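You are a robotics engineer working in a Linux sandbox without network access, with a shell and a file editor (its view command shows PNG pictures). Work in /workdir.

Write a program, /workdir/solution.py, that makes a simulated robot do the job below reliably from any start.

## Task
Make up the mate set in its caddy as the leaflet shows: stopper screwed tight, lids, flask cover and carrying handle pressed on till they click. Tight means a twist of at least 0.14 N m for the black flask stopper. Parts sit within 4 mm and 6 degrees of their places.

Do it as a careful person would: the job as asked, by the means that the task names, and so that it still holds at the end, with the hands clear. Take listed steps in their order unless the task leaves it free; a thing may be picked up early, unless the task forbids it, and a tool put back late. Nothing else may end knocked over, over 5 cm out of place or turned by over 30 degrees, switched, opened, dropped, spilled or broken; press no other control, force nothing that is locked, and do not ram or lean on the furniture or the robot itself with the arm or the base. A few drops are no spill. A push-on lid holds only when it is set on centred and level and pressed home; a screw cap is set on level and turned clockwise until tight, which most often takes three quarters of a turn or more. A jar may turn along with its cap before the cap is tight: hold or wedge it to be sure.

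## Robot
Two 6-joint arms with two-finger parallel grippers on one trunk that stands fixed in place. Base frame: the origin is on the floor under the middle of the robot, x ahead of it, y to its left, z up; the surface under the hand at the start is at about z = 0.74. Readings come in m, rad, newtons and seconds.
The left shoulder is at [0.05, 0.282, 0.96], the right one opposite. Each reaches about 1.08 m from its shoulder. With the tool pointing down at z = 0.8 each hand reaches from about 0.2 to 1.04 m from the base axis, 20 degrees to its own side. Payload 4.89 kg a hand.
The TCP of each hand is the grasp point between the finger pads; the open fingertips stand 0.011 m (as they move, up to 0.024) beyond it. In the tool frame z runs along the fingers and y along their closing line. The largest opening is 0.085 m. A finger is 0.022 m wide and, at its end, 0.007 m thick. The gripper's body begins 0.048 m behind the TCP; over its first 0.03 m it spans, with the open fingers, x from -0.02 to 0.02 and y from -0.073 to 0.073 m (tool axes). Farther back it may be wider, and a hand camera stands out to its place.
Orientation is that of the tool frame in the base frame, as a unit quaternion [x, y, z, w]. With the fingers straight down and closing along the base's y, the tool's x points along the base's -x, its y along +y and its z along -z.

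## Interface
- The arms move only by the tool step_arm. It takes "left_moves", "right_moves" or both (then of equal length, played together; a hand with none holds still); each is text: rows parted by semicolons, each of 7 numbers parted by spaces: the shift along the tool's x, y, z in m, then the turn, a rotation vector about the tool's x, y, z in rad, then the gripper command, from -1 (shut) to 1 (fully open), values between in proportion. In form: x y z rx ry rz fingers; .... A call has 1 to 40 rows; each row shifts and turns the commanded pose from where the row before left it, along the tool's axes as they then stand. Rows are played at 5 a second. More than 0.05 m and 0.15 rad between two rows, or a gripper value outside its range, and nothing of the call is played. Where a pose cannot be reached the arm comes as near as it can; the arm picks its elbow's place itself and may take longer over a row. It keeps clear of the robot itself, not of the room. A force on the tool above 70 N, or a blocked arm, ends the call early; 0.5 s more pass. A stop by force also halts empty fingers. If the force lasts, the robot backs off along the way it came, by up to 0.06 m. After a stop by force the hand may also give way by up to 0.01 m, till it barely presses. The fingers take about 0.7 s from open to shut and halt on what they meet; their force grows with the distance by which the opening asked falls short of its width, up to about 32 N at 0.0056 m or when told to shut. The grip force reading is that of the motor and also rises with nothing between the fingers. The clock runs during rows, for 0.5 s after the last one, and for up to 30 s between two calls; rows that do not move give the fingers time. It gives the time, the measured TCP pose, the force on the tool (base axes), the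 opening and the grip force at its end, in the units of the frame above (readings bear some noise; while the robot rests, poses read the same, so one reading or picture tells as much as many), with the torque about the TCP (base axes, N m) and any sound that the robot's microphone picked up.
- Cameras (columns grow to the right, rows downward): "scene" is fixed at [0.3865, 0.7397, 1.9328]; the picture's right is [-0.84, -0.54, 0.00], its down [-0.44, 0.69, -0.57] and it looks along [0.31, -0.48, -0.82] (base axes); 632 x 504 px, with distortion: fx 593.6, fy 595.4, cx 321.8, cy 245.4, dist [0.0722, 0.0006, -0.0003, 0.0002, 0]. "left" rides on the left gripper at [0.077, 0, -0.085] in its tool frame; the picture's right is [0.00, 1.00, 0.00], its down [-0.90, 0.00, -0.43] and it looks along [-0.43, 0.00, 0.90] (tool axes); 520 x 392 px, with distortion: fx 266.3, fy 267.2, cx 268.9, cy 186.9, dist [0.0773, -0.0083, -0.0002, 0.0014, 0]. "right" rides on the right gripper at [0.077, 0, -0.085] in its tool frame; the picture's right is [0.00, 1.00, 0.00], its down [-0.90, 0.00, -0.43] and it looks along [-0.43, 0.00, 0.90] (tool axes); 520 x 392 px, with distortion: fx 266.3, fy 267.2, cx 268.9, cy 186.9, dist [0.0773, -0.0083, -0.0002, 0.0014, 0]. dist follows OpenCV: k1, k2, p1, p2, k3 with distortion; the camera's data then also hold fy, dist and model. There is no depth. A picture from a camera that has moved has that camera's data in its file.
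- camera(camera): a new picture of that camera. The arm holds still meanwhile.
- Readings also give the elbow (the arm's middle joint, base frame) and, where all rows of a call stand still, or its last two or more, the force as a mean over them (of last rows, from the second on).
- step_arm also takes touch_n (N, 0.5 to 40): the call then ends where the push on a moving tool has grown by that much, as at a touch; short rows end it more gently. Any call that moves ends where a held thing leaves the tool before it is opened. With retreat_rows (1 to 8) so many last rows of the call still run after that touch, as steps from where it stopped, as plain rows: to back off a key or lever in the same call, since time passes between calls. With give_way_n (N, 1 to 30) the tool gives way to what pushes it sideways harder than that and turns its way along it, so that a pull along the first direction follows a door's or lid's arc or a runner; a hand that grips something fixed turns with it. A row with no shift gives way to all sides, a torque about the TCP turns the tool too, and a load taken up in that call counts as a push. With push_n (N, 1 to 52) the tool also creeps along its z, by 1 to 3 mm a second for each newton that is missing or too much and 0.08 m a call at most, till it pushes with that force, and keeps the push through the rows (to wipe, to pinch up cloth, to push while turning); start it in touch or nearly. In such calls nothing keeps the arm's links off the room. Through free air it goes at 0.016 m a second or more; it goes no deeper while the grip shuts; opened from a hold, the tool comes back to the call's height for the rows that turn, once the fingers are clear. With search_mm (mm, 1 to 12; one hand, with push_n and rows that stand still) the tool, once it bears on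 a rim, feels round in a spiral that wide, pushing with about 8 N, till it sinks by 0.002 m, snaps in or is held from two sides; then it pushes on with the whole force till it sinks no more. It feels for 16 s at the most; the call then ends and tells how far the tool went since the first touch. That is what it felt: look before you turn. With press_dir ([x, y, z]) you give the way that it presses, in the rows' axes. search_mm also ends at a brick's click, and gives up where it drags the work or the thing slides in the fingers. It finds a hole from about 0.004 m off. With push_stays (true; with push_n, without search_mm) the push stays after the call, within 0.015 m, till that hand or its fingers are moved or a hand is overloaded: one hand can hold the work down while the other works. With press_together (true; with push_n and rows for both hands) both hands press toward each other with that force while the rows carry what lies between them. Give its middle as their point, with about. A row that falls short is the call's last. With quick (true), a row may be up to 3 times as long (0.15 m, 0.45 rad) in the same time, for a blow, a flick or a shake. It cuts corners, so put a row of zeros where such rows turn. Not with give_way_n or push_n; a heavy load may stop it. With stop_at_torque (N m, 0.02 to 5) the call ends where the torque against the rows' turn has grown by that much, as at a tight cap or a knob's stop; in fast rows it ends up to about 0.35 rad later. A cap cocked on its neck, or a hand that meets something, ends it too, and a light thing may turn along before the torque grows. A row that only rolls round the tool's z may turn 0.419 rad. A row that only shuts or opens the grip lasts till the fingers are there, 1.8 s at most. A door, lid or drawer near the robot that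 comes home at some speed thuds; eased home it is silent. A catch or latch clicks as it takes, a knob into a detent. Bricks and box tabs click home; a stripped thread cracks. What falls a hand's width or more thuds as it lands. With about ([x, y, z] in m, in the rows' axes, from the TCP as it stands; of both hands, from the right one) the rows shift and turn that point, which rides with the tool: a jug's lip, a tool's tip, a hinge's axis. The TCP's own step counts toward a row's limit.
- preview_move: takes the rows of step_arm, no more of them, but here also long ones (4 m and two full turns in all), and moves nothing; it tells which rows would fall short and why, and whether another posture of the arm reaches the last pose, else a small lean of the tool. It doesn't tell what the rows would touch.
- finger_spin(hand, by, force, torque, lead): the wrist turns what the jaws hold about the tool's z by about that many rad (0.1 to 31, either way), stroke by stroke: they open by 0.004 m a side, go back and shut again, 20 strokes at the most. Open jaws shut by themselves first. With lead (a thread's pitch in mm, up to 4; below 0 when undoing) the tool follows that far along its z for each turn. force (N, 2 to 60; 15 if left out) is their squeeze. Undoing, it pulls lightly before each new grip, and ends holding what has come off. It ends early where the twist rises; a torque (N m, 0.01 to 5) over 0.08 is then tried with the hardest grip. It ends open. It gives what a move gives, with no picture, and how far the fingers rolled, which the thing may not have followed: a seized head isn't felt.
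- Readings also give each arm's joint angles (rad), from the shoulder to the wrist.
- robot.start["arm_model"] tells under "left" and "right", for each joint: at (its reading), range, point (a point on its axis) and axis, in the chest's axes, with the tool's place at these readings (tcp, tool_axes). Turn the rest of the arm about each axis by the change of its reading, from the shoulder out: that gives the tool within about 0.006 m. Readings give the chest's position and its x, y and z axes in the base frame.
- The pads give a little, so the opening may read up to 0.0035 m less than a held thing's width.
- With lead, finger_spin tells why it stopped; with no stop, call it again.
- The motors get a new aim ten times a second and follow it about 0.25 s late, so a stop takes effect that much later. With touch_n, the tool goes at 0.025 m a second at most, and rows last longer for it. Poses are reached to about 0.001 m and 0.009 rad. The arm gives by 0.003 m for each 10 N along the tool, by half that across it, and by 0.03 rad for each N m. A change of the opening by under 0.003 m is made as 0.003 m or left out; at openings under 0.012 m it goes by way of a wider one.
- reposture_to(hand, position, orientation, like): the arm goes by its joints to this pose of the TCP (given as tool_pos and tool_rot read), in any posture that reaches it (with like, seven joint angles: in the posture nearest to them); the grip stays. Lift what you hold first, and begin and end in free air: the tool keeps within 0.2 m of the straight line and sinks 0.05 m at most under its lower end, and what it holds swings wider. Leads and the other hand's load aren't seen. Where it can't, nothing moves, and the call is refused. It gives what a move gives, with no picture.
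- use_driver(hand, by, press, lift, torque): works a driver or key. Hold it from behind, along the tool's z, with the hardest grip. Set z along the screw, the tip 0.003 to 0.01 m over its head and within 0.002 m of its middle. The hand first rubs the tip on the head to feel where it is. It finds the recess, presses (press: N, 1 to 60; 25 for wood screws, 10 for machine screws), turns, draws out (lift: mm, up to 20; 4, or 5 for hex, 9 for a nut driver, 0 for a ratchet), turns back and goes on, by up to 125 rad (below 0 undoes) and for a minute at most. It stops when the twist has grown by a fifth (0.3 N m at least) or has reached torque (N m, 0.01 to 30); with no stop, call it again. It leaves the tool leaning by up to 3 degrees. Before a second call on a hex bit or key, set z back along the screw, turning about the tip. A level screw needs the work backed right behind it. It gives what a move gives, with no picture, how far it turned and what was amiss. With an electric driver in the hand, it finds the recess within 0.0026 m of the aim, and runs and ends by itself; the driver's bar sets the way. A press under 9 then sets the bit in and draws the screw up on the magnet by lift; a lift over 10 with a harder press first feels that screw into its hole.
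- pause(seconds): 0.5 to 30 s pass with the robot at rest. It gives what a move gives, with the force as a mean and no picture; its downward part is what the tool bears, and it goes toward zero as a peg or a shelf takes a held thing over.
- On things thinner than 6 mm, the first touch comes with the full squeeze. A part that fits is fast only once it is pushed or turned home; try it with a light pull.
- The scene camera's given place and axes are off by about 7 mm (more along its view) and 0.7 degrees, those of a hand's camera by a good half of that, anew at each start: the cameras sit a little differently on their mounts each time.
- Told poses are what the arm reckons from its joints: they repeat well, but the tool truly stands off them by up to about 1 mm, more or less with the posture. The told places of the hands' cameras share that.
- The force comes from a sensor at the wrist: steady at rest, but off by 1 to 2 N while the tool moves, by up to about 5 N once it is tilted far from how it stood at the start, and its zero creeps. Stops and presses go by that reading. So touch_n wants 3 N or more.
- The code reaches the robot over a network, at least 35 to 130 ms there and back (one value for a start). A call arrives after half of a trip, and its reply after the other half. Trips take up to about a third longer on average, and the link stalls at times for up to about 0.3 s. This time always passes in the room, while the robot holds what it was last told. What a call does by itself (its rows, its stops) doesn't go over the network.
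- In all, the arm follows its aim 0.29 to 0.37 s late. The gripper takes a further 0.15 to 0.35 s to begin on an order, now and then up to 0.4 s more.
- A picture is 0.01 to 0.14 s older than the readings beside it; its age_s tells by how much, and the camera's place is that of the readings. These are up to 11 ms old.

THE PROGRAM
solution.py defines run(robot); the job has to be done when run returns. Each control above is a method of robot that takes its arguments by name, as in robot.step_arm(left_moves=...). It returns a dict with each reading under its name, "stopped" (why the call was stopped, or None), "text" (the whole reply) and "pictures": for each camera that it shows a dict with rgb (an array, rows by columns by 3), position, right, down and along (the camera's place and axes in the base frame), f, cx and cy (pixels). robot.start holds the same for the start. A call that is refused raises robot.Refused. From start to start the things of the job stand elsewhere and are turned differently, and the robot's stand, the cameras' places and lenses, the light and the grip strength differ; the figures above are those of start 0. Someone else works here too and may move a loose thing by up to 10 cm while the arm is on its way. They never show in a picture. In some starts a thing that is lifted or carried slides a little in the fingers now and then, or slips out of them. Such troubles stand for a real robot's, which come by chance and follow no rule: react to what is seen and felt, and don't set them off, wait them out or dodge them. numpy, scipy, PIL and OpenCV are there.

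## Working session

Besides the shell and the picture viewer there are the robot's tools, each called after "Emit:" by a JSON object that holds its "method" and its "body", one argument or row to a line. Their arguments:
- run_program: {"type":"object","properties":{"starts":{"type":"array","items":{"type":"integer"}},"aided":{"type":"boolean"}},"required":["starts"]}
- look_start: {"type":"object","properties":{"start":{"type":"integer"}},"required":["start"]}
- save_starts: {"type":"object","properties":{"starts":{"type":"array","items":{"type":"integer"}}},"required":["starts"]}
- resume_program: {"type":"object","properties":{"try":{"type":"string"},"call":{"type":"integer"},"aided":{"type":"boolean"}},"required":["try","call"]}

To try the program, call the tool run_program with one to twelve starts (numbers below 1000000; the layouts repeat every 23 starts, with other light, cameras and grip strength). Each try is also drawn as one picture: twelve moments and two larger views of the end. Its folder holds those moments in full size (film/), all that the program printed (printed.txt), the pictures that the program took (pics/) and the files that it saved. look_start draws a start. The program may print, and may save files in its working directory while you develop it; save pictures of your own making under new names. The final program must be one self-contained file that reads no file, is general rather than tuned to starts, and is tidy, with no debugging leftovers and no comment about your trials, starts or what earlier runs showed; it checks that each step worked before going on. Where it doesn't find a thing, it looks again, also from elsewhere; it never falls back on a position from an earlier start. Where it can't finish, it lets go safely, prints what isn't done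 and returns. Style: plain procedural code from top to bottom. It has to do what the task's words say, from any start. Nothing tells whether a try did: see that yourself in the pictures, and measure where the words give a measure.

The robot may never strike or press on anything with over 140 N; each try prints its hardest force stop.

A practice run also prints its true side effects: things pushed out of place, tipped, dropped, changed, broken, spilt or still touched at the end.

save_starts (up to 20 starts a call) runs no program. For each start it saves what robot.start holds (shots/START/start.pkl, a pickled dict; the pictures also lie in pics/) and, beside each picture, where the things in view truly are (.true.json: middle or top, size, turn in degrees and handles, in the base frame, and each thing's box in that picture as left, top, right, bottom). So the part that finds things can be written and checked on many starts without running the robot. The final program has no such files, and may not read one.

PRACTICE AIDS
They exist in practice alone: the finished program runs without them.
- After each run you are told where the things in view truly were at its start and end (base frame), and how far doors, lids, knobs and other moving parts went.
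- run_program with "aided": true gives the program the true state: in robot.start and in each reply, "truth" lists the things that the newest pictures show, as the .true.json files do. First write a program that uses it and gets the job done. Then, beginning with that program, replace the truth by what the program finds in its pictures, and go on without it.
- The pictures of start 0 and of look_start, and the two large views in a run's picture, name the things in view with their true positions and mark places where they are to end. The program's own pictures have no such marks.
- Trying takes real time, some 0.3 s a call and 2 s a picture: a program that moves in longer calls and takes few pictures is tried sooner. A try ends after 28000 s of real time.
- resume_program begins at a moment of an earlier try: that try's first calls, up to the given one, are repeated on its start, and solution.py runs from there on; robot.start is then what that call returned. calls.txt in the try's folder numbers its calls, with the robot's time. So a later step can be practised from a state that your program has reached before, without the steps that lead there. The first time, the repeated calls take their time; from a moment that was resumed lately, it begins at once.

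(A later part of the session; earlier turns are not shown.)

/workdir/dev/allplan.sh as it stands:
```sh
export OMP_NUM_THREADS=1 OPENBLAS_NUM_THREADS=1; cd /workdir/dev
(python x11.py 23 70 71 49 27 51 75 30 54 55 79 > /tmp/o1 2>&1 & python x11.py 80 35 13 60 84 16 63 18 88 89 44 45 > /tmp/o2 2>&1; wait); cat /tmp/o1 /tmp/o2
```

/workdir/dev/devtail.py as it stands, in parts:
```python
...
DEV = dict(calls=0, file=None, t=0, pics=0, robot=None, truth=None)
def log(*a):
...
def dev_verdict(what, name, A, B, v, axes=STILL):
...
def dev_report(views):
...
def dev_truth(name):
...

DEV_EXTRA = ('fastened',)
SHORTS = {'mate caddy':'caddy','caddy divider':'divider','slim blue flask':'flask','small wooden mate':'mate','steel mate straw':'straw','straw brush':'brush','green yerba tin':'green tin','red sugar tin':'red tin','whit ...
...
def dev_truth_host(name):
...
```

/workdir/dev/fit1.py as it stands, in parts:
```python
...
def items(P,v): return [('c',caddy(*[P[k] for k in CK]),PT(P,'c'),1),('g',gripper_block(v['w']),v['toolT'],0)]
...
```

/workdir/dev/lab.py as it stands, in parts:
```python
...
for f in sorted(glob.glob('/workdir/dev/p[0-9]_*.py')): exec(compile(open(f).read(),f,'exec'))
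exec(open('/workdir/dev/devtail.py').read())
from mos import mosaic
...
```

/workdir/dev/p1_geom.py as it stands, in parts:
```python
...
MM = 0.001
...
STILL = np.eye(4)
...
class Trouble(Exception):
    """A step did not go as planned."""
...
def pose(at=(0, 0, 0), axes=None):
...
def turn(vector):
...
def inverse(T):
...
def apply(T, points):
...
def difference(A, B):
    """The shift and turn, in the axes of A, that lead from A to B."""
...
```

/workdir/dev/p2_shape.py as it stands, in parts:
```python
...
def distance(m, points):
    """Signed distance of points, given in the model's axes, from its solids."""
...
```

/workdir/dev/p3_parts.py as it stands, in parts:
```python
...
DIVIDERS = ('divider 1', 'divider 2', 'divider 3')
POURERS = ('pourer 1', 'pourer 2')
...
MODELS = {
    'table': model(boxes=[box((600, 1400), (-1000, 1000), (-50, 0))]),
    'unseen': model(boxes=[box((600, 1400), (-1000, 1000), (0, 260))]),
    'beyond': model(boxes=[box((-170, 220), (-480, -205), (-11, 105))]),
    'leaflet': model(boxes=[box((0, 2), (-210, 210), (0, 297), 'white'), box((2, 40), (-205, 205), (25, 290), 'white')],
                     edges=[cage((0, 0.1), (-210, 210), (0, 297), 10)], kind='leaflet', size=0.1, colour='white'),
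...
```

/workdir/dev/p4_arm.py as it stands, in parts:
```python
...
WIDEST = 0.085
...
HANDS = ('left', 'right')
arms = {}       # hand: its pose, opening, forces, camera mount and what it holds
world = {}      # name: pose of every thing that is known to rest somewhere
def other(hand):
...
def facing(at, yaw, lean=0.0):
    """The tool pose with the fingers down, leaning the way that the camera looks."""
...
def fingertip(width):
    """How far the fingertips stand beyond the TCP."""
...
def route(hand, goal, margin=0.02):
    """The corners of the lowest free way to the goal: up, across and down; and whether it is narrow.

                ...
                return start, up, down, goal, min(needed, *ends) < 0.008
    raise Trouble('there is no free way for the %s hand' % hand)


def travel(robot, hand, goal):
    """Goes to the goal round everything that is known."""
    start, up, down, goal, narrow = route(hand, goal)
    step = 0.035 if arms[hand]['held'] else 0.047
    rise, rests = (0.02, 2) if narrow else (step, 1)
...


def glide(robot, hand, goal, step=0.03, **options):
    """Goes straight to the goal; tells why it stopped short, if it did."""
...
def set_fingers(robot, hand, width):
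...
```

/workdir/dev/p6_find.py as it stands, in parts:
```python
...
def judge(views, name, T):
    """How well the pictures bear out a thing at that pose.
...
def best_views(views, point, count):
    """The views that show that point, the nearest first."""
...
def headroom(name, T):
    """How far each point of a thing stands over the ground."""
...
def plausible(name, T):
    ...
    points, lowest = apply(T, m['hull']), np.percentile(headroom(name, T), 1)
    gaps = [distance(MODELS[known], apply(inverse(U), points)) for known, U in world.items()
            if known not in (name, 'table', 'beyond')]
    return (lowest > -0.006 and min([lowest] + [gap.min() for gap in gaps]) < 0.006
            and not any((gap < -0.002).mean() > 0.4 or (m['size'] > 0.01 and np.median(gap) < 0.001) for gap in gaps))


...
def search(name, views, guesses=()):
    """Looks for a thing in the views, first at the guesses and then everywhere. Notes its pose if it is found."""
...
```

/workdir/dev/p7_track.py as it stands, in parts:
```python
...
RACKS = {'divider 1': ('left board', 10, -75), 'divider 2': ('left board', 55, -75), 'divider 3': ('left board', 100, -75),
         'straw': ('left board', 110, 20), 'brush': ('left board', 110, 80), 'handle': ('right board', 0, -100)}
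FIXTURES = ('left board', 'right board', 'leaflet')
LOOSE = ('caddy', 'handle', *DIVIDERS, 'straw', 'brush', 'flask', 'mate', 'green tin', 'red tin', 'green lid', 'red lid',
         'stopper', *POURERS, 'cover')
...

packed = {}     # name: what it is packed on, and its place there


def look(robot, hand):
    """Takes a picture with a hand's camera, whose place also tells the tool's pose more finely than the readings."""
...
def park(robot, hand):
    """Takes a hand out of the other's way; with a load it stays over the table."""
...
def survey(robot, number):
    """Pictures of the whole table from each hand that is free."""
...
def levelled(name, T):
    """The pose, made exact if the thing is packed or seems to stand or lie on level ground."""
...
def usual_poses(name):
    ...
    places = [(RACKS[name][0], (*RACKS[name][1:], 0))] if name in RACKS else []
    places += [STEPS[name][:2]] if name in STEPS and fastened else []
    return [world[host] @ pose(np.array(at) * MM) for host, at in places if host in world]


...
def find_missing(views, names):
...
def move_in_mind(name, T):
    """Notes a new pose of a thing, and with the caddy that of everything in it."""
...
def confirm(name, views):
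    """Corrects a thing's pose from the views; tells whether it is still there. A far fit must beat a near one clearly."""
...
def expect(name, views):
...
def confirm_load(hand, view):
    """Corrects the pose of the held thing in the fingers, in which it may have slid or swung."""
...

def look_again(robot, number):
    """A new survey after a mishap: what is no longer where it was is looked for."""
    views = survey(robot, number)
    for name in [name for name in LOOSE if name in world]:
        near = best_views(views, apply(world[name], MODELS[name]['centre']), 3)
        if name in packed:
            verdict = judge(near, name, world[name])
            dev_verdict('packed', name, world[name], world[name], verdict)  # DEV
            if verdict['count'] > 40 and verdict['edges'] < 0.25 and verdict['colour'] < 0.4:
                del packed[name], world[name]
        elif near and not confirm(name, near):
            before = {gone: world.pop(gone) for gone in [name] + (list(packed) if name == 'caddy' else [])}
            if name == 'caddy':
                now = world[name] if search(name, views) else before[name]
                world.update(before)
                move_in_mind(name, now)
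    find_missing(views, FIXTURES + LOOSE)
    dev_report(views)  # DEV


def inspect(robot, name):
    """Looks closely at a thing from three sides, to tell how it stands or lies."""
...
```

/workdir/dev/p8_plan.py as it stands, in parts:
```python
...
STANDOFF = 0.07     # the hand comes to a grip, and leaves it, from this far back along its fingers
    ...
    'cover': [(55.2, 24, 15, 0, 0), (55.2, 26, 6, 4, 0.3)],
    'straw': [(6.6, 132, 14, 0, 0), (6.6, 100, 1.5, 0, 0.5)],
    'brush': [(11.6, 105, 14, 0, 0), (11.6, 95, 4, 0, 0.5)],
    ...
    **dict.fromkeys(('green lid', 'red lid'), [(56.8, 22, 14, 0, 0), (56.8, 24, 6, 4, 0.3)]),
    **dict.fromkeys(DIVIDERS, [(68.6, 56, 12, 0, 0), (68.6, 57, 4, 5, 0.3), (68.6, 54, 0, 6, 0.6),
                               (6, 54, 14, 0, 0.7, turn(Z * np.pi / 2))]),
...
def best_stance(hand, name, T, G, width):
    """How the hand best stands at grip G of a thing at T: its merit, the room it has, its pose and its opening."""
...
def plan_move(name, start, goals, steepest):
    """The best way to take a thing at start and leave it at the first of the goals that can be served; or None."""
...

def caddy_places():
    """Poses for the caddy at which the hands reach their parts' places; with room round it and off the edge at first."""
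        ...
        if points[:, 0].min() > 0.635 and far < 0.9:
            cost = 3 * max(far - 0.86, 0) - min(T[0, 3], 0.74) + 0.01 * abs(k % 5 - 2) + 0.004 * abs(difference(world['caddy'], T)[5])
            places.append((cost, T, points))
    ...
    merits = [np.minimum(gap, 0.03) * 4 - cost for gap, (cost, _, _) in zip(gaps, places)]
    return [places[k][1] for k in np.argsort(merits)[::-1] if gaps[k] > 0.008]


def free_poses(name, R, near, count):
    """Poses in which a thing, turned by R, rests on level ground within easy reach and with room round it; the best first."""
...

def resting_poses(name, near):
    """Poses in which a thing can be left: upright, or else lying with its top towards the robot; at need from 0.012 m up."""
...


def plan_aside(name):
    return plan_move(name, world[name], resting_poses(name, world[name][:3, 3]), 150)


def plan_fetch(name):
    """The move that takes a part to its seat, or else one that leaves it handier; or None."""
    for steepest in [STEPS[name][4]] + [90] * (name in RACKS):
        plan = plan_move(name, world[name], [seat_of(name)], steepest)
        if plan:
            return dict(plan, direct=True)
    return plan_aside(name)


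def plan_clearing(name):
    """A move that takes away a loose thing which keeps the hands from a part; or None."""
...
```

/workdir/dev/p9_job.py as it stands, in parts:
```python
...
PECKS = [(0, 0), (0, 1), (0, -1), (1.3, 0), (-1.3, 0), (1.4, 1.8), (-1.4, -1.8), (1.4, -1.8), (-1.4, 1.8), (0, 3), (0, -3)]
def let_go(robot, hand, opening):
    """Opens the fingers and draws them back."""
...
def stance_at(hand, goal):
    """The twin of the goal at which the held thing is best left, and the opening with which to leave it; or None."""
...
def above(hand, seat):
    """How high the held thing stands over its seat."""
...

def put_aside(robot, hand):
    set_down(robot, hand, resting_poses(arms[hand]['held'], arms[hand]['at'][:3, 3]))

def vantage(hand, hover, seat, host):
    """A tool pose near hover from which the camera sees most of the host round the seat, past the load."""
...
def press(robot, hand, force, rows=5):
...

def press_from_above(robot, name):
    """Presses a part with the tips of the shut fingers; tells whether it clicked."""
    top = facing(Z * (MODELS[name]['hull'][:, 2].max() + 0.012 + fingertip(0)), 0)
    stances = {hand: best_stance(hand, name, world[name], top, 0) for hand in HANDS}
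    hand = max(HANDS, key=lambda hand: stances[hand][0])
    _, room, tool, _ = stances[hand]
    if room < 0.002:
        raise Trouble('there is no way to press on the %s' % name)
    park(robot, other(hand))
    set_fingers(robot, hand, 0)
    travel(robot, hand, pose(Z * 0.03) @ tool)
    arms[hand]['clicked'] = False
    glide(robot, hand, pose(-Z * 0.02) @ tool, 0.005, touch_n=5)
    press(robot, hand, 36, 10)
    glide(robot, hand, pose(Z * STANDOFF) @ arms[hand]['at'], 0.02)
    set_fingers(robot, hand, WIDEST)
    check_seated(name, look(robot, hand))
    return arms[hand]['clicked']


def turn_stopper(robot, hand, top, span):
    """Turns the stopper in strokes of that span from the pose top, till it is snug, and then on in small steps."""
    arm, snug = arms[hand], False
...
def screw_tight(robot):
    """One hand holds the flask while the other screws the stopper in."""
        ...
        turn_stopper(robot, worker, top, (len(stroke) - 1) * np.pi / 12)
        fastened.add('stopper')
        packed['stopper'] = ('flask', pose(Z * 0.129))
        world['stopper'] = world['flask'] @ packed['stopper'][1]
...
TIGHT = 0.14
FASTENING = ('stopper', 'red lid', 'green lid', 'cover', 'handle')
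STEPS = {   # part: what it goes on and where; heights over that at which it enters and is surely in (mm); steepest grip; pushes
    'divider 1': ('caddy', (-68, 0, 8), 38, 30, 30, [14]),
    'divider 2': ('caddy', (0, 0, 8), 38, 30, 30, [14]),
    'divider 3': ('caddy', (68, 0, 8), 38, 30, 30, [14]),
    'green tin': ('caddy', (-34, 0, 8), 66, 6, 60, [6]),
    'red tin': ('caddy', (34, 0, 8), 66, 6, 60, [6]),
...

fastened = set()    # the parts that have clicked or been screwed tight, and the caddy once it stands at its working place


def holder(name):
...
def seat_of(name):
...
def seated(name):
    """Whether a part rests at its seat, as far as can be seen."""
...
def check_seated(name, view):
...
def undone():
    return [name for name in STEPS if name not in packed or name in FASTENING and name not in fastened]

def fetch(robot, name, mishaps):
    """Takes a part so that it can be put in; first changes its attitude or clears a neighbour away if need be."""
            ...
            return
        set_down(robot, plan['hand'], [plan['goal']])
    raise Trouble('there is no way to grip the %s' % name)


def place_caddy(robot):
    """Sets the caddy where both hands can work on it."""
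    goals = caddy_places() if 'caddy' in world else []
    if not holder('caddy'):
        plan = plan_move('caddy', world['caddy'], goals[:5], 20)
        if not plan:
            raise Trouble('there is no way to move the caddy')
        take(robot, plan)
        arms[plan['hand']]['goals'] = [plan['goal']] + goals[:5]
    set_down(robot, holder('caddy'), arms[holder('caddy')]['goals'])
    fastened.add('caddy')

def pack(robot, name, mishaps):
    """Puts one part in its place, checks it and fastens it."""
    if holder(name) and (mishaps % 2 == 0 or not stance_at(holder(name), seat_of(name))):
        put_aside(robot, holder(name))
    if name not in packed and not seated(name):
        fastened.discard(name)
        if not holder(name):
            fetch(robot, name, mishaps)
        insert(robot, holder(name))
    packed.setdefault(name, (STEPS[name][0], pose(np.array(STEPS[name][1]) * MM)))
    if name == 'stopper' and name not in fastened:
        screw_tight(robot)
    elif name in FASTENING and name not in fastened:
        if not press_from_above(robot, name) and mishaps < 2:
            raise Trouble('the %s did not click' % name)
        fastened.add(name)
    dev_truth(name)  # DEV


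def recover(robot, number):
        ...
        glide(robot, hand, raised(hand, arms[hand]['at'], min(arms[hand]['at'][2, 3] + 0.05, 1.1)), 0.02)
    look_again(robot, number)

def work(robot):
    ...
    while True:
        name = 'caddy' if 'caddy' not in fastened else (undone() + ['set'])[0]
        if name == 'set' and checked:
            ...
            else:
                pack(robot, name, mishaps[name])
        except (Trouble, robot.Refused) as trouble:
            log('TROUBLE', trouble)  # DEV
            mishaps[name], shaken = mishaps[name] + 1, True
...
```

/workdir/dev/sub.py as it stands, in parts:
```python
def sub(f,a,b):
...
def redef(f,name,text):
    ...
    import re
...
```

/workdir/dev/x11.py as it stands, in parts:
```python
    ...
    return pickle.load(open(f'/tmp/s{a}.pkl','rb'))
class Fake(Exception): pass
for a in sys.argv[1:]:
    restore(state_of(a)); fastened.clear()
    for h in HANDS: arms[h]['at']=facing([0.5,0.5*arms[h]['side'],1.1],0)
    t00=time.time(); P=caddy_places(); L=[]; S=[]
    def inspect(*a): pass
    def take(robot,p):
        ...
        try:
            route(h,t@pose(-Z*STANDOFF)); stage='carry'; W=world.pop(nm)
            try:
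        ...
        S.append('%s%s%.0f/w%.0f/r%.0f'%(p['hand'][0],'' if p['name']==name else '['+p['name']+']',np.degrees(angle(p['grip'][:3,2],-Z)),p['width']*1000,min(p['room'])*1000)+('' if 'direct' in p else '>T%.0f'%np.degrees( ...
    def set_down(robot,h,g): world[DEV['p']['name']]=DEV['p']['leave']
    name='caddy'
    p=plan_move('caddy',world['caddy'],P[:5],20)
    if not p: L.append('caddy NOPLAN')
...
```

```bash
cd /workdir/dev; export OMP_NUM_THREADS=1 OPENBLAS_NUM_THREADS=1; python - <<'EOF'
exec(open('/workdir/dev/sub.py').read())
# ---- planner
sub('p8_plan.py',"(68.6, 54, 0, 6, 0.6)","(68.6, 54, 1.9, 6, 0.6)")
sub('p8_plan.py',"(6.6, 100, 1.5, 0, 0.5)","(6.6, 100, 2.1, 0, 0.5)")
sub('p8_plan.py',"def caddy_places():","def caddy_places(now):")
sub('p8_plan.py',"difference(world['caddy'], T)[5]","difference(now, T)[5]")
sub('p8_plan.py',"np.argsort(merits)[::-1] if gaps[k] > 0.008]","np.argsort(merits)[::-1] if gaps[k] > 0.008][:8]")
redef('p8_plan.py','resting_poses','''
def resting_poses(name, now):
    """Poses in which a thing can be left: upright, or else lying with its top towards the robot; at need from 0.012 m up."""
    if name == 'caddy':
        return caddy_places(now)
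    poses = [] if name in RACKS else free_poses(name, STILL, now[:3, 3], 6)
    for a in (0, -0.7, 0.7, -1.57, 1.57):
        R = turn(Z * (a - np.pi / 2)) @ turn(X * np.pi / 2) if name == 'handle' else turn(Z * a) @ turn(-Y * np.pi / 2)
        poses += free_poses(name, R, now[:3, 3], 3)
    return poses + [pose(Z * 0.012) @ T for T in poses if T[2, 2] < 0.5]
''')
sub('p8_plan.py',"resting_poses(name, world[name][:3, 3]), 150)","resting_poses(name, world[name]), 150)")
# ---- arm
sub('p4_arm.py',"""    raise Trouble('there is no free way for the %s hand' % hand)
""","")
sub('p4_arm.py',"and whether it is narrow.","and whether it is narrow. Or None.")
sub('p4_arm.py',"""    start, up, down, goal, narrow = route(hand, goal)
""","""    corners = route(hand, goal)
    if not corners:
        raise Trouble('there is no free way for the %s hand' % hand)
    start, up, down, goal, narrow = corners
""")
# ---- tracking
redef('p7_track.py','look_again','''
def look_again(robot, number):
    """A new survey after a mishap: what is no longer where it was is looked for."""
    views = survey(robot, number)
    for name in [name for name in FIXTURES[:2] + LOOSE if name in world]:
        near = best_views(views, apply(world[name], MODELS[name]['centre']), 4)
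        if name in packed:
            verdict, laden = judge(near, name, world[name]), name in [host for host, _ in packed.values()]
            dev_verdict('packed', name, world[name], world[name], verdict)  # DEV
            if verdict['count'] > 40 and verdict['edges'] < 0.25 and verdict['colour'] < 0.4 and not laden:
                del packed[name], world[name]
                done.discard(name)
        elif near and not confirm(name, near):
            before = {gone: world.pop(gone) for gone in [name] + (list(packed) if name == 'caddy' else [])}
            if name in FIXTURES + ('caddy',):
                now = world[name] if search(name, views) else before[name]
                world.update(before)
                move_in_mind(name, now)
    find_missing(views, FIXTURES + LOOSE)
    dev_report(views)  # DEV
''')
sub('p7_track.py',"if name in STEPS and fastened else","if name in STEPS and done else")
sub('p7_track.py',"packed = {}     # name: what it is packed on, and its place there\n","packed = {}     # name: what it is packed on, and its place there\ndone = set()    # the parts that are home and fast, and the caddy once it stands at its working place\n")
# ---- handling
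sub('p9_job.py',"""fastened = set()    # the parts that have clicked or been screwed tight, and the caddy once it stands at its working place

""","")
redef('p9_job.py','set_down','''
def put_aside(robot, hand, goals=()):
    """Sets the held thing down on the table: at one of the goals, at another resting place, or else just as it hangs."""
    arm, name = arms[hand], arms[hand]['held']
    park(robot, other(hand))
    now = arm['at'] @ arm['hold']
    for goal in [*goals, *resting_poses(name, now), *free_poses(name, pose(axes=now[:3, :3]), now[:3, 3], 6)]:
        goal, opening = stance_at(hand, goal) or (None, None)
        if opening and route(hand, pose(Z * 0.03) @ goal @ inverse(arm['hold'])):
            break
    else:
        raise Trouble('there is no place to set the %s down' % name)
    travel(robot, hand, pose(Z * 0.03) @ goal @ inverse(arm['hold']))
    review_load(robot, hand)
    glide(robot, hand, pose(Z * 0.025) @ goal @ inverse(arm['hold']))
    glide(robot, hand, pose(-Z * 0.008) @ goal @ inverse(arm['hold']), 0.003, touch_n=5)
    log('down', above(hand, goal) * 1000)  # DEV
    let_go(robot, hand, opening)
    world[name] = pose(-Z * headroom(name, goal).min()) @ goal
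    if not confirm(name, [look(robot, hand)]):
        inspect(robot, name)
''')
s=open('p9_job.py').read()
a=s.index("def put_aside(robot, hand):"); b=s.index("def vantage")
s=s[:a]+s[b:]
s=s.replace("def put_aside(robot, hand, goals=()):",'''def review_load(robot, hand):
    """Looks whether the held thing has moved in the fingers; a doubtful look changes nothing."""
    with contextlib.suppress(Trouble):
        confirm_load(hand, look(robot, hand))


def put_aside(robot, hand, goals=()):''')
open('p9_job.py','w').write(s)
redef('p9_job.py','insert','''
def feel_in(robot, hand, seat):
    """Lowers the held part onto its seat and pecks round where it meets a rim; raises it again if it does not go in."""
    arm, name = arms[hand], arms[hand]['held']
    entry, caught = np.array(STEPS[name][2:4]) * MM
    height = entry + 0.003
    for x, y in PECKS:
        aim = seat @ pose([x * MM, y * MM, 0]) @ inverse(arm['hold'])
        glide(robot, hand, pose(Z * (height + 0.003)) @ aim)
        glide(robot, hand, pose(-Z * 0.005) @ aim, 0.003, touch_n=5)
        if above(hand, seat) > caught and x == y == 0:
            review_load(robot, hand)
        height = above(hand, seat)
        log('touch', (x, y), height * 1000, difference(seat, arm['at'] @ arm['hold']) * 1000)  # DEV
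        if height < caught:
            return
    glide(robot, hand, pose(Z * (entry + 0.02 - height)) @ arm['at'], 0.02)
    raise Trouble('the %s does not go in' % name)


def insert(robot, hand):
    """Carries the held part over its seat, looks at both, feels it in, presses it home, lets go and looks again."""
    arm, name = arms[hand], arms[hand]['held']
    host, at, entry, _, _, forces = STEPS[name]
    seat, opening = stance_at(hand, seat_of(name)) or (None, None)
    if seat is None:
        raise Trouble('the %s cannot be put in as it is held' % name)
    local = inverse(world[host]) @ seat
    park(robot, other(hand))
    travel(robot, hand, vantage(hand, pose(Z * (entry + 20) * MM) @ seat @ inverse(arm['hold']), seat, host))
    view = look(robot, hand)
    confirm_load(hand, view)
    if host != 'caddy':
        confirm('caddy', [view])
    expect(host, [view])
    seat = world[host] @ local
    travel(robot, hand, pose(Z * (entry + 20) * MM) @ seat @ inverse(arm['hold']))
    glide(robot, hand, pose(Z * (entry + 12) * MM) @ seat @ inverse(arm['hold']))
    confirm_load(hand, look(robot, hand))
    dev_truth_host(host)  # DEV
    arm['clicked'] = False
    feel_in(robot, hand, seat)
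    for force in forces:
        if not arm['clicked']:
            press(robot, hand, force)
            log('pressed', force, above(hand, seat) * 1000)  # DEV
    home = arm['clicked'] if name in CLICKING else name in SNUG and abs(above(hand, seat)) < 0.0022
    let_go(robot, hand, opening)
    world[name], packed[name] = seat, (host, pose(np.array(at) * MM))
    check_seated(name, look(robot, hand))
    if home:
        done.add(name)
''')
redef('p9_job.py','press_from_above','''
def press_from_above(robot, name):
    """Presses a part with the tips of the shut fingers; tells whether it clicked, and how high over its seat it stands."""
    top = facing(Z * (MODELS[name]['hull'][:, 2].max() + 0.012 + fingertip(0)), 0)
    stances = {hand: best_stance(hand, name, levelled(name, world[name]), top, 0) for hand in HANDS}
    hand = max(HANDS, key=lambda hand: stances[hand][0])
    arm, (_, room, tool, _) = arms[hand], stances[hand]
    if room < 0.002:
        raise Trouble('there is no way to press on the %s' % name)
    park(robot, other(hand))
    set_fingers(robot, hand, 0)
    travel(robot, hand, pose(Z * 0.03) @ tool)
    arm['clicked'] = False
    glide(robot, hand, pose(-Z * 0.02) @ tool, 0.005, touch_n=5)
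    press(robot, hand, 32, 10)
    height = arm['at'][2, 3] - tool[2, 3] + 0.012
    log('pressed from above', height * 1000)  # DEV
    glide(robot, hand, pose(Z * STANDOFF) @ arm['at'], 0.02)
    set_fingers(robot, hand, WIDEST)
    check_seated(name, look(robot, hand))
    return arm['clicked'], height
''')
sub('p9_job.py',"        fastened.add('stopper')\n","")
sub('p9_job.py',"FASTENING = ('stopper', 'red lid', 'green lid', 'cover', 'handle')","CLICKING = ('red lid', 'green lid', 'cover', 'handle')\nSNUG = (*DIVIDERS, *POURERS)")
sub('p9_job.py',"    return [name for name in STEPS if name not in packed or name in FASTENING and name not in fastened]","    return [name for name in ('caddy', *STEPS) if name not in done]")
sub('p9_job.py',"        set_down(robot, plan['hand'], [plan['goal']])\n","        put_aside(robot, plan['hand'], [plan['goal']])\n")
redef('p9_job.py','place_caddy','''
def place_caddy(robot):
    """Sets the caddy where both hands can work on it."""
    if not holder('caddy'):
        plan = plan_aside('caddy') or plan_clearing('caddy')
        if not plan:
            raise Trouble('there is no way to move the caddy')
        take(robot, plan)
    put_aside(robot, holder('caddy'))
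''')
redef('p9_job.py','pack','''
def pack(robot, name, mishaps):
    """Puts one part in its place and makes it fast. One that will not go home is set on anew."""
    if holder(name) and (mishaps % 2 == 0 or not stance_at(holder(name), seat_of(name))):
        put_aside(robot, holder(name))
    if not seated(name) or name in packed and name != 'stopper' and mishaps in (2, 4):
        packed.pop(name, None)
        if not holder(name):
            fetch(robot, name, mishaps)
        insert(robot, holder(name))
    packed.setdefault(name, (STEPS[name][0], pose(np.array(STEPS[name][1]) * MM)))
    if name == 'stopper':
        screw_tight(robot)
    elif name in CLICKING + SNUG and name not in done:
        clicked, height = press_from_above(robot, name)
        if not clicked and (name in CLICKING or height > 0.003):
            raise Trouble('the %s does not go home' % name)
    dev_truth(name)  # DEV
''')
sub('p9_job.py',"name = 'caddy' if 'caddy' not in fastened else (undone() + ['set'])[0]","name = (undone() + ['set'])[0]")
sub('p9_job.py',"""                pack(robot, name, mishaps[name])
""","""                pack(robot, name, mishaps[name])
            done.add(name)
""")
sub('devtail.py',"DEV_EXTRA = ('fastened',)","DEV_EXTRA = ('done',)")
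sub('x11.py',"fastened.clear()","done.clear()")
sub('x11.py',"P=caddy_places();","P=caddy_places(world['caddy']);")
sub('x11.py',"def set_down(robot,h,g): world[DEV['p']['name']]=DEV['p']['leave']","def put_aside(robot,h,g): T=DEV['p']['leave']; nm=DEV['p']['name']; world[nm]=pose(-Z*headroom(nm,T).min())@T")
sub('x11.py',"p=plan_move('caddy',world['caddy'],P[:5],20)","p=plan_aside('caddy')")
s=open('x11.py').read().replace("route(h,","route1(h,").replace("class Fake(Exception): pass","def route1(h,T):\n    if not route(h,T): raise Trouble()")
open('x11.py','w').write(s)
EOF
grep -n "fastened" *.py | cut -c1-120; sed -i 's/fastened/done/' e_go.py; sed -i "s/caddy_places()/caddy_places(world['caddy'])/" x26.py; sed -n '/^def fetch/,/^def pack/p' p9_job.py
```

```text
e_go.py:2:    fastened.add('caddy')
def fetch(robot, name, mishaps):
    """Takes a part so that it can be put in; first changes its attitude or clears a neighbour away if need be."""
    for _ in range(6):
        world[name] = levelled(name, world[name])
        if name not in RACKS and (mishaps or name == 'stopper') or angle(world[name][:3, 2], Z) > (0.1 if name in RACKS else 0.001):
            inspect(robot, name)
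        plan = plan_fetch(name) or plan_clearing(name)
        if not plan:
            break
        take(robot, plan)
        if 'direct' in plan:
            return
        put_aside(robot, plan['hand'], [plan['goal']])
    raise Trouble('there is no way to grip the %s' % name)


def place_caddy(robot):
    """Sets the caddy where both hands can work on it."""
    if not holder('caddy'):
        plan = plan_aside('caddy') or plan_clearing('caddy')
        if not plan:
            raise Trouble('there is no way to move the caddy')
        take(robot, plan)
    put_aside(robot, holder('caddy'))


def pack(robot, name, mishaps):
```

```bash
cd /workdir/dev; export OMP_NUM_THREADS=1 OPENBLAS_NUM_THREADS=1; python - <<'EOF'
exec(open('/workdir/dev/sub.py').read())
redef('p8_plan.py','plan_fetch','''
def plan_fetch(name):
    """The move that takes a part to its place (it is marked as direct), or else one that leaves it handier; or None."""
    goals = caddy_places(world[name]) if name == 'caddy' else [seat_of(name)]
    for steepest in [45 if name == 'caddy' else STEPS[name][4]] + [90] * (name in RACKS):
        plan = plan_move(name, world[name], goals, steepest)
        if plan:
            return dict(plan, direct=True)
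    return plan_aside(name)
''')
redef('p9_job.py','place_caddy','''
def place_caddy(robot, mishaps):
    """Sets the caddy where both hands can work on it."""
    if not holder('caddy'):
        fetch(robot, 'caddy', mishaps)
    put_aside(robot, holder('caddy'))
''')
sub('p9_job.py',"place_caddy(robot)\n","place_caddy(robot, mishaps[name])\n")
sub('p6_find.py',"""    gaps = [distance(MODELS[known], apply(inverse(U), points)) for known, U in world.items()
            if known not in (name, 'table', 'beyond')]
    return (lowest > -0.006 and min([lowest] + [gap.min() for gap in gaps]) < 0.006
            and not any((gap < -0.002).mean() > 0.4 or (m['size'] > 0.01 and np.median(gap) < 0.001) for gap in gaps))
""","""    gaps = {known: distance(MODELS[known], apply(inverse(U), points)) for known, U in world.items()
            if known not in (name, 'table', 'beyond')}
    touches = min([lowest] + [gap.min() for gap in gaps.values()]) < 0.006
    if name in ('stopper', *POURERS):
        gaps.pop(STEPS[name][0], None)
    return lowest > -0.006 and touches and not any(
        (gap < -0.002).mean() > 0.4 or (m['size'] > 0.01 and np.median(gap) < 0.001) for gap in gaps.values())
""")
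EOF
python x11.py 54 && python build.py dev
```

```text
54 7s 8 [740. -40.] y-107 screw l z848 az-17 n15
1999 lines
```

Emit:
{"method": "run_program", "body": {
  "starts": [71,51,80,89,75,79,30,23],
  "aided": true
}}

```text
start 71: the program ran to its end; ended at 2259 s after 942 calls; force stops 0; side effects: none; picture: runs/019_start71/film.png
truly, at the start (base frame, m): mate caddy middle [0.778, 0.126, 0.768], turned -177.0 degrees; caddy divider middle [0.83, 0.33, 0.784], turned 0.0 degrees; caddy divider middle [0.875, 0.33, 0.784], turned 0.0 degrees; caddy divider middle [0.92, 0.33, 0.784], turned 0.0 degrees; slim blue flask middle [0.966, 0.626, 0.767], turned 175.0 degrees; small wooden mate middle [0.702, 0.332, 0.791], turned -41.0 degrees; steel mate straw middle [0.93, 0.425, 0.826], turned -90.0 degrees; straw brush middle [0.93, 0.485, 0.814], turned -90.0 degrees; green yerba tin middle [1.036, -0.203, 0.769], turned 94.0 degrees; white pourer middle [0.791, -0.146, 0.764], turned -89.0 degrees; red sugar tin middle [0.879, -0.239, 0.789], turned -89.0 degrees; white pourer middle [0.791, -0.228, 0.764], turned 135.0 degrees; black flask stopper middle [0.661, 0.493, 0.754], turned 21.0 degrees; steel flask cover middle [0.825, 0.52, 0.771], turned 24.0 degrees; green tin lid middle [0.671, -0.137, 0.769], turned 140.0 degrees; red tin lid middle [0.68, -0.226, 0.769], turned -166.0 degrees
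truly, at the end (base frame, m): mate caddy middle [0.699, 0.07, 0.768], turned -90.0 degrees; caddy divider middle [0.709, 0.139, 0.781], turned -90.0 degrees; caddy divider middle [0.71, 0.071, 0.781], turned -90.0 degrees; caddy divider middle [0.71, 0.003, 0.781], turned -90.0 degrees; slim blue flask middle [0.71, 0.169, 0.819], turned -101.0 degrees; small wooden mate middle [0.71, -0.032, 0.788], turned -128.0 degrees; steel mate straw middle [0.66, 0.139, 0.821], turned -74.0 degrees; straw brush middle [0.659, 0.003, 0.808], turned -103.0 degrees; green yerba tin middle [0.71, 0.107, 0.786], turned 101.0 degrees; red sugar tin middle [0.711, 0.038, 0.786], turned -7.0 degrees; steel flask cover middle [0.71, 0.169, 0.894], turned -1.0 degrees; green tin lid middle [0.71, 0.107, 0.831], turned -98.0 degrees; red tin lid middle [0.711, 0.038, 0.831], turned 179.0 degrees; carrying handle middle [0.748, 0.4, 0.747], turned -90.0 degrees
Stopped: the caddy is not where it should be.
Not done: handle.
t 2258 cpu 178 packed 15 troubles 13

start 51: the program ran to its end; ended at 2133 s after 986 calls; force stops 0; side effects: none; picture: runs/019_start51/film.png
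truly, at the start (base frame, m): mate caddy middle [0.778, 0.148, 0.768], turned 91.0 degrees; caddy divider middle [0.83, 0.38, 0.784], turned 0.0 degrees; caddy divider middle [0.875, 0.38, 0.784], turned 0.0 degrees; caddy divider middle [0.92, 0.38, 0.784], turned 0.0 degrees; slim blue flask middle [0.878, 0.557, 0.822], turned 86.0 degrees; small wooden mate middle [0.746, 0.41, 0.791], turned 151.0 degrees; steel mate straw middle [0.93, 0.475, 0.826], turned -90.0 degrees; straw brush middle [0.93, 0.535, 0.813], turned -90.0 degrees; green yerba tin middle [1.003, 0.009, 0.778], turned -87.0 degrees; white pourer middle [0.883, -0.029, 0.758], turned -34.0 degrees; red sugar tin middle [0.923, -0.119, 0.789], turned 101.0 degrees; white pourer middle [1.012, -0.161, 0.755], turned -77.0 degrees; black flask stopper middle [0.829, 0.451, 0.765], turned -86.0 degrees; steel flask cover middle [0.731, 0.548, 0.771], turned 92.0 degrees; green tin lid middle [0.677, -0.09, 0.769], turned 8.0 degrees; red tin lid middle [0.74, -0.19, 0.769], turned 180.0 degrees
truly, at the end (base frame, m): mate caddy middle [0.701, 0.12, 0.768], turned 90.0 degrees; caddy divider middle [0.69, 0.052, 0.781], turned -90.0 degrees; caddy divider middle [0.691, 0.12, 0.781], turned -90.0 degrees; caddy divider middle [0.691, 0.188, 0.781], turned -90.0 degrees; slim blue flask middle [0.694, 0.018, 0.819], turned 40.0 degrees; small wooden mate middle [0.691, 0.221, 0.788], turned 52.0 degrees; steel mate straw middle [0.74, 0.052, 0.821], turned 113.0 degrees; straw brush middle [0.74, 0.189, 0.808], turned -109.0 degrees; red sugar tin middle [0.691, 0.155, 0.786], turned -39.0 degrees; steel flask cover middle [0.694, 0.018, 0.894], turned 55.0 degrees; green tin lid middle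 [0.691, 0.084, 0.831], turned 17.0 degrees; red tin lid middle [0.691, 0.155, 0.831], turned -138.0 degrees; carrying handle middle [0.747, 0.46, 0.747], turned -90.0 degrees
Stopped: the caddy is not where it should be.
Not done: handle.
t 2133 cpu 107 packed 15 troubles 14

start 80: the program ran to its end; ended at 1477 s after 676 calls; force stops 0; side effects: none; picture: runs/019_start80/film.png
truly, at the start (base frame, m): mate caddy middle [0.86, 0.047, 0.768], turned -32.0 degrees; caddy divider middle [0.83, 0.28, 0.784], turned 0.0 degrees; caddy divider middle [0.875, 0.28, 0.784], turned 0.0 degrees; caddy divider middle [0.92, 0.28, 0.784], turned 0.0 degrees; slim blue flask middle [0.757, 0.566, 0.768], turned -176.0 degrees; small wooden mate middle [0.705, 0.272, 0.791], turned 15.0 degrees; steel mate straw middle [0.93, 0.375, 0.826], turned -90.0 degrees; straw brush middle [0.93, 0.435, 0.814], turned -90.0 degrees; green yerba tin middle [1.076, -0.17, 0.769], turned -100.0 degrees; white pourer middle [0.925, -0.158, 0.764], turned 8.0 degrees; red sugar tin middle [0.911, -0.289, 0.789], turned -94.0 degrees; white pourer middle [1.001, -0.257, 0.762], turned 75.0 degrees; black flask stopper middle [0.866, 0.405, 0.765], turned 17.0 degrees; steel flask cover middle [0.667, 0.471, 0.766], turned 50.0 degrees; green tin lid middle [0.701, -0.155, 0.769], turned 34.0 degrees; red tin lid middle [0.727, -0.264, 0.769], turned 72.0 degrees
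truly, at the end (base frame, m): mate caddy middle [0.731, 0.051, 0.768], turned -82.0 degrees; caddy divider middle [0.732, 0.12, 0.781], turned -82.0 degrees; caddy divider middle [0.742, 0.053, 0.781], turned -82.0 degrees; caddy divider middle [0.752, -0.015, 0.781], turned -82.0 degrees; slim blue flask middle [0.73, 0.152, 0.819], turned 9.0 degrees; small wooden mate middle [0.756, -0.049, 0.788], turned -67.0 degrees; steel mate straw middle [0.683, 0.113, 0.821], turned -69.0 degrees; straw brush middle [0.701, -0.022, 0.808], turned -86.0 degrees; green yerba tin middle [0.739, 0.085, 0.786], turned 176.0 degrees; red sugar tin middle [0.749, 0.018, 0.786], turned 59.0 degrees; steel flask cover middle [0.73, 0.152, 0.894], turned 66.0 degrees; green tin lid middle [0.739, 0.085, 0.831], turned 140.0 degrees; red tin lid middle [0.749, 0.018, 0.831], turned -167.0 degrees; carrying handle middle [0.742, 0.052, 0.864], turned 98.0 degrees
The set is made up.
t 1477 cpu 100 packed 16 troubles 2

start 89: the program ran to its end; ended at 865 s after 365 calls; force stops 0; side effects: none; picture: runs/019_start89/film.png
truly, at the start (base frame, m): mate caddy middle [0.809, 0.123, 0.768], turned -157.0 degrees; caddy divider middle [0.83, 0.33, 0.784], turned 0.0 degrees; caddy divider middle [0.875, 0.33, 0.784], turned 0.0 degrees; caddy divider middle [0.92, 0.33, 0.784], turned 0.0 degrees; slim blue flask middle [1.067, 0.362, 0.767], turned 93.0 degrees; small wooden mate middle [0.745, 0.327, 0.791], turned -90.0 degrees; steel mate straw middle [0.93, 0.425, 0.826], turned -90.0 degrees; straw brush middle [0.93, 0.485, 0.814], turned -90.0 degrees; green yerba tin middle [0.91, -0.145, 0.789], turned -90.0 degrees; white pourer middle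 [0.913, -0.24, 0.764], turned 113.0 degrees; red sugar tin middle [1.011, -0.161, 0.784], turned -56.0 degrees; white pourer middle [0.815, -0.258, 0.764], turned 101.0 degrees; black flask stopper middle [0.99, 0.52, 0.754], turned -82.0 degrees; steel flask cover middle [0.722, 0.505, 0.771], turned -128.0 degrees; green tin lid middle [0.659, -0.099, 0.764], turned 64.0 degrees; red tin lid middle [0.726, -0.198, 0.769], turned 134.0 degrees
truly, at the end (base frame, m): mate caddy middle [0.719, 0.078, 0.768], turned -72.0 degrees; caddy divider middle [0.709, 0.146, 0.781], turned -72.0 degrees; caddy divider middle [0.729, 0.081, 0.781], turned -72.0 degrees; caddy divider middle [0.749, 0.016, 0.781], turned -72.0 degrees; slim blue flask middle [1.067, 0.362, 0.767], turned 93.0 degrees; small wooden mate middle [0.745, 0.327, 0.791], turned -90.0 degrees; steel mate straw middle [0.93, 0.425, 0.826], turned -90.0 degrees; straw brush middle [0.93, 0.485, 0.814], turned -90.0 degrees; green yerba tin middle [0.718, 0.114, 0.786], turned 2.0 degrees; white pourer middle [0.913, -0.24, 0.764], turned 113.0 degrees; red sugar tin middle [1.115, -0.189, 0.769], turned 118.0 degrees; white pourer middle [0.815, -0.258, 0.764], turned 101.0 degrees; black flask stopper middle [0.99, 0.52, 0.754], turned -82.0 degrees; steel flask cover middle [0.722, 0.505, 0.771], turned -128.0 degrees; green tin lid middle [0.659, -0.099, 0.764], turned 64.0 degrees; red tin lid middle [0.726, -0.198, 0.769], turned 134.0 degrees
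Stopped: the red tin is not where it should be.
Not done: red tin, mate, flask, stopper, pourer 1, pourer 2, red lid, green lid, cover, straw, brush, handle.
t 865 cpu 63 packed 4 troubles 8

start 75: the program ran to its end; ended at 1329 s after 532 calls; force stops 0; side effects: none; picture: runs/019_start75/film.png
truly, at the start (base frame, m): mate caddy middle [0.774, -0.161, 0.768], turned 9.0 degrees; caddy divider middle [0.829, 0.187, 0.784], turned -1.0 degrees; caddy divider middle [0.874, 0.186, 0.784], turned -1.0 degrees; caddy divider middle [0.919, 0.185, 0.784], turned -1.0 degrees; slim blue flask middle [0.785, 0.365, 0.822], turned 168.0 degrees; small wooden mate middle [0.736, 0.168, 0.791], turned 49.0 degrees; steel mate straw middle [0.931, 0.28, 0.826], turned -91.0 degrees; straw brush middle [0.932, 0.34, 0.813], turned -91.0 degrees; green yerba tin middle [1.02, -0.339, 0.783], turned -86.0 degrees; white pourer middle [0.863, -0.303, 0.764], turned 93.0 degrees; red sugar tin middle [0.997, -0.175, 0.778], turned 152.0 degrees; white pourer middle [0.825, -0.39, 0.764], turned -90.0 degrees; black flask stopper middle [0.915, 0.435, 0.754], turned 77.0 degrees; steel flask cover middle [0.673, 0.34, 0.769], turned -166.0 degrees; green tin lid middle [0.695, -0.299, 0.769], turned -92.0 degrees; red tin lid middle [0.695, -0.39, 0.769], turned -101.0 degrees
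truly, at the end (base frame, m): mate caddy middle [0.751, -0.042, 0.768], turned 73.0 degrees; caddy divider middle [0.721, -0.103, 0.781], turned -108.0 degrees; caddy divider middle [0.742, -0.039, 0.781], turned -107.0 degrees; caddy divider middle [0.762, 0.026, 0.781], turned -107.0 degrees; slim blue flask middle [0.711, -0.137, 0.819], turned 123.0 degrees; small wooden mate middle [0.772, 0.058, 0.788], turned -44.0 degrees; steel mate straw middle [0.931, 0.28, 0.826], turned -91.0 degrees; straw brush middle [0.932, 0.34, 0.814], turned -91.0 degrees; green yerba tin middle [0.73, -0.071, 0.786], turned 147.0 degrees; white pourer middle [0.863, -0.303, 0.764], turned 93.0 degrees; red sugar tin middle [0.751, -0.005, 0.786], turned 13.0 degrees; white pourer middle [0.825, -0.39, 0.764], turned -90.0 degrees; black flask stopper middle [0.915, 0.434, 0.754], turned 77.0 degrees; steel flask cover middle [0.673, 0.34, 0.769], turned -166.0 degrees; green tin lid middle [0.695, -0.299, 0.769], turned -92.0 degrees; red tin lid middle [0.695, -0.39, 0.769], turned -101.0 degrees
Stopped: the fingers did not get hold of the stopper.
Not done: stopper, pourer 1, pourer 2, red lid, green lid, cover, straw, brush, handle.
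t 1329 cpu 107 packed 7 troubles 8

start 79: the program ran to its end; ended at 1427 s after 643 calls; force stops 0; side effects: none; picture: runs/019_start79/film.png
truly, at the start (base frame, m): mate caddy middle [0.825, -0.052, 0.768], turned -91.0 degrees; caddy divider middle [0.83, 0.18, 0.784], turned 0.0 degrees; caddy divider middle [0.875, 0.18, 0.784], turned 0.0 degrees; caddy divider middle [0.92, 0.18, 0.784], turned 0.0 degrees; slim blue flask middle [0.853, 0.481, 0.767], turned 179.0 degrees; small wooden mate middle [0.702, 0.133, 0.791], turned 140.0 degrees; steel mate straw middle [0.93, 0.275, 0.826], turned -90.0 degrees; straw brush middle [0.93, 0.335, 0.814], turned -90.0 degrees; green yerba tin middle [0.839, -0.267, 0.789], turned -108.0 degrees; white pourer middle [1.006, -0.356, 0.76], turned -135.0 degrees; red sugar tin middle [0.945, -0.181, 0.768], turned 169.0 degrees; white pourer middle [0.827, -0.392, 0.764], turned -91.0 degrees; black flask stopper middle [0.641, 0.285, 0.76], turned -87.0 degrees; steel flask cover middle [0.763, 0.338, 0.771], turned 37.0 degrees; green tin lid middle [0.694, -0.233, 0.765], turned -72.0 degrees; red tin lid middle [0.736, -0.356, 0.769], turned 152.0 degrees
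truly, at the end (base frame, m): mate caddy middle [0.73, -0.035, 0.768], turned -107.0 degrees; caddy divider middle [0.761, 0.027, 0.781], turned -107.0 degrees; caddy divider middle [0.74, -0.038, 0.781], turned -107.0 degrees; caddy divider middle [0.72, -0.102, 0.781], turned -107.0 degrees; slim blue flask middle [0.772, 0.059, 0.819], turned 154.0 degrees; small wooden mate middle [0.709, -0.137, 0.788], turned 38.0 degrees; steel mate straw middle [0.714, 0.042, 0.821], turned -90.0 degrees; straw brush middle [0.672, -0.087, 0.808], turned -107.0 degrees; green yerba tin middle [0.753, -0.004, 0.787], turned -32.0 degrees; red sugar tin middle [0.732, -0.07, 0.786], turned -118.0 degrees; steel flask cover middle [0.772, 0.059, 0.894], turned 6.0 degrees; green tin lid middle [0.752, -0.005, 0.831], turned -108.0 degrees; red tin lid middle [0.732, -0.07, 0.831], turned -176.0 degrees; carrying handle middle [0.74, -0.038, 0.864], turned 73.0 degrees
The set is made up.
t 1427 cpu 79 packed 16 troubles 3

start 30: the program ran to its end; ended at 807 s after 340 calls; force stops 0; side effects: none; picture: runs/019_start30/film.png
truly, at the start (base frame, m): mate caddy middle [0.845, 0.097, 0.768], turned 27.0 degrees; caddy divider middle [0.873, 0.33, 0.784], turned -3.0 degrees; caddy divider middle [0.918, 0.328, 0.784], turned -3.0 degrees; caddy divider middle [0.963, 0.325, 0.784], turned -3.0 degrees; slim blue flask middle [0.875, 0.444, 0.822], turned -179.0 degrees; small wooden mate middle [0.762, 0.316, 0.791], turned 166.0 degrees; steel mate straw middle [0.979, 0.419, 0.826], turned -93.0 degrees; straw brush middle [0.982, 0.479, 0.813], turned -93.0 degrees; green yerba tin middle [1.017, -0.022, 0.769], turned 9.0 degrees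; white pourer middle [0.911, -0.16, 0.764], turned -180.0 degrees; red sugar tin middle [1.005, -0.228, 0.789], turned -109.0 degrees; white pourer middle [0.844, -0.236, 0.764], turned 139.0 degrees; black flask stopper middle [0.743, 0.408, 0.766], turned -13.0 degrees; steel flask cover middle [0.882, 0.549, 0.767], turned 134.0 degrees; green tin lid middle [0.727, -0.084, 0.764], turned 33.0 degrees; red tin lid middle [0.711, -0.251, 0.767], turned 135.0 degrees
truly, at the end (base frame, m): mate caddy middle [0.701, 0.122, 0.768], turned 90.0 degrees; caddy divider middle [0.691, 0.055, 0.781], turned -90.0 degrees; caddy divider middle [0.691, 0.123, 0.781], turned -90.0 degrees; caddy divider middle [0.691, 0.191, 0.781], turned -90.0 degrees; slim blue flask middle [0.875, 0.444, 0.822], turned -179.0 degrees; small wooden mate middle [0.762, 0.316, 0.791], turned 166.0 degrees; steel mate straw middle [0.979, 0.419, 0.826], turned -93.0 degrees; straw brush middle [0.982, 0.479, 0.813], turned -93.0 degrees; green yerba tin middle [0.691, 0.089, 0.786], turned 180.0 degrees; white pourer middle [0.911, -0.16, 0.764], turned -180.0 degrees; white pourer middle [0.844, -0.236, 0.764], turned 139.0 degrees; black flask stopper middle [0.743, 0.408, 0.766], turned -13.0 degrees; steel flask cover middle [0.882, 0.549, 0.767], turned 134.0 degrees; green tin lid middle [0.727, -0.084, 0.764], turned 33.0 degrees; red tin lid middle [0.711, -0.251, 0.767], turned 135.0 degrees; carrying handle middle [0.88, -0.32, 0.858], turned 0.0 degrees
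Stopped: the red tin is not to be seen.
Not done: red tin, mate, flask, stopper, pourer 1, pourer 2, red lid, green lid, cover, straw, brush, handle.
t 807 cpu 63 packed 4 troubles 7

start 23: the program ran to its end; ended at 1058 s after 454 calls; force stops 0; side effects: pressed on wall bench with the arm or base; picture: runs/019_start23/film.png
truly, at the start (base frame, m): mate caddy middle [0.843, 0.033, 0.768], turned 157.0 degrees; caddy divider middle [0.83, 0.28, 0.784], turned 0.0 degrees; caddy divider middle [0.875, 0.28, 0.784], turned 0.0 degrees; caddy divider middle [0.92, 0.28, 0.784], turned 0.0 degrees; slim blue flask middle [0.855, 0.43, 0.822], turned -90.0 degrees; small wooden mate middle [0.705, 0.307, 0.791], turned -102.0 degrees; steel mate straw middle [0.93, 0.375, 0.826], turned -90.0 degrees; straw brush middle [0.93, 0.435, 0.813], turned -90.0 degrees; green yerba tin middle [1.004, -0.126, 0.783], turned 135.0 degrees; white pourer middle [1.001, -0.292, 0.761], turned 1.0 degrees; red sugar tin middle [0.895, -0.296, 0.789], turned 83.0 degrees; white pourer middle [0.819, -0.299, 0.764], turned -70.0 degrees; black flask stopper middle [0.863, 0.356, 0.765], turned -65.0 degrees; steel flask cover middle [0.675, 0.482, 0.766], turned 125.0 degrees; green tin lid middle [0.664, -0.148, 0.764], turned 5.0 degrees; red tin lid middle [0.68, -0.315, 0.769], turned -91.0 degrees
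truly, at the end (base frame, m): mate caddy middle [0.751, 0.04, 0.768], turned 90.0 degrees; caddy divider middle [0.741, -0.028, 0.781], turned -90.0 degrees; caddy divider middle [0.741, 0.04, 0.781], turned -90.0 degrees; caddy divider middle [0.741, 0.109, 0.781], turned -90.0 degrees; slim blue flask middle [0.743, -0.063, 0.819], turned -119.0 degrees; small wooden mate middle [0.741, 0.141, 0.788], turned 179.0 degrees; steel mate straw middle [0.93, 0.375, 0.826], turned -90.0 degrees; straw brush middle [0.93, 0.435, 0.814], turned -90.0 degrees; green yerba tin middle [0.74, 0.003, 0.786], turned -170.0 degrees; white pourer middle [1.001, -0.292, 0.761], turned 1.0 degrees; red sugar tin middle [0.74, 0.075, 0.786], turned -55.0 degrees; white pourer middle [0.819, -0.299, 0.764], turned -70.0 degrees; black flask stopper middle [0.743, -0.063, 0.898], turned -73.0 degrees; steel flask cover middle [0.675, 0.482, 0.766], turned 125.0 degrees; green tin lid middle [0.664, -0.148, 0.764], turned 5.0 degrees; red tin lid middle [0.68, -0.315, 0.769], turned -91.0 degrees
Stopped: the fingers did not get hold of the flask.
Not done: stopper, pourer 1, pourer 2, red lid, green lid, cover, straw, brush, handle.
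t 1058 cpu 64 packed 8 troubles 7
```

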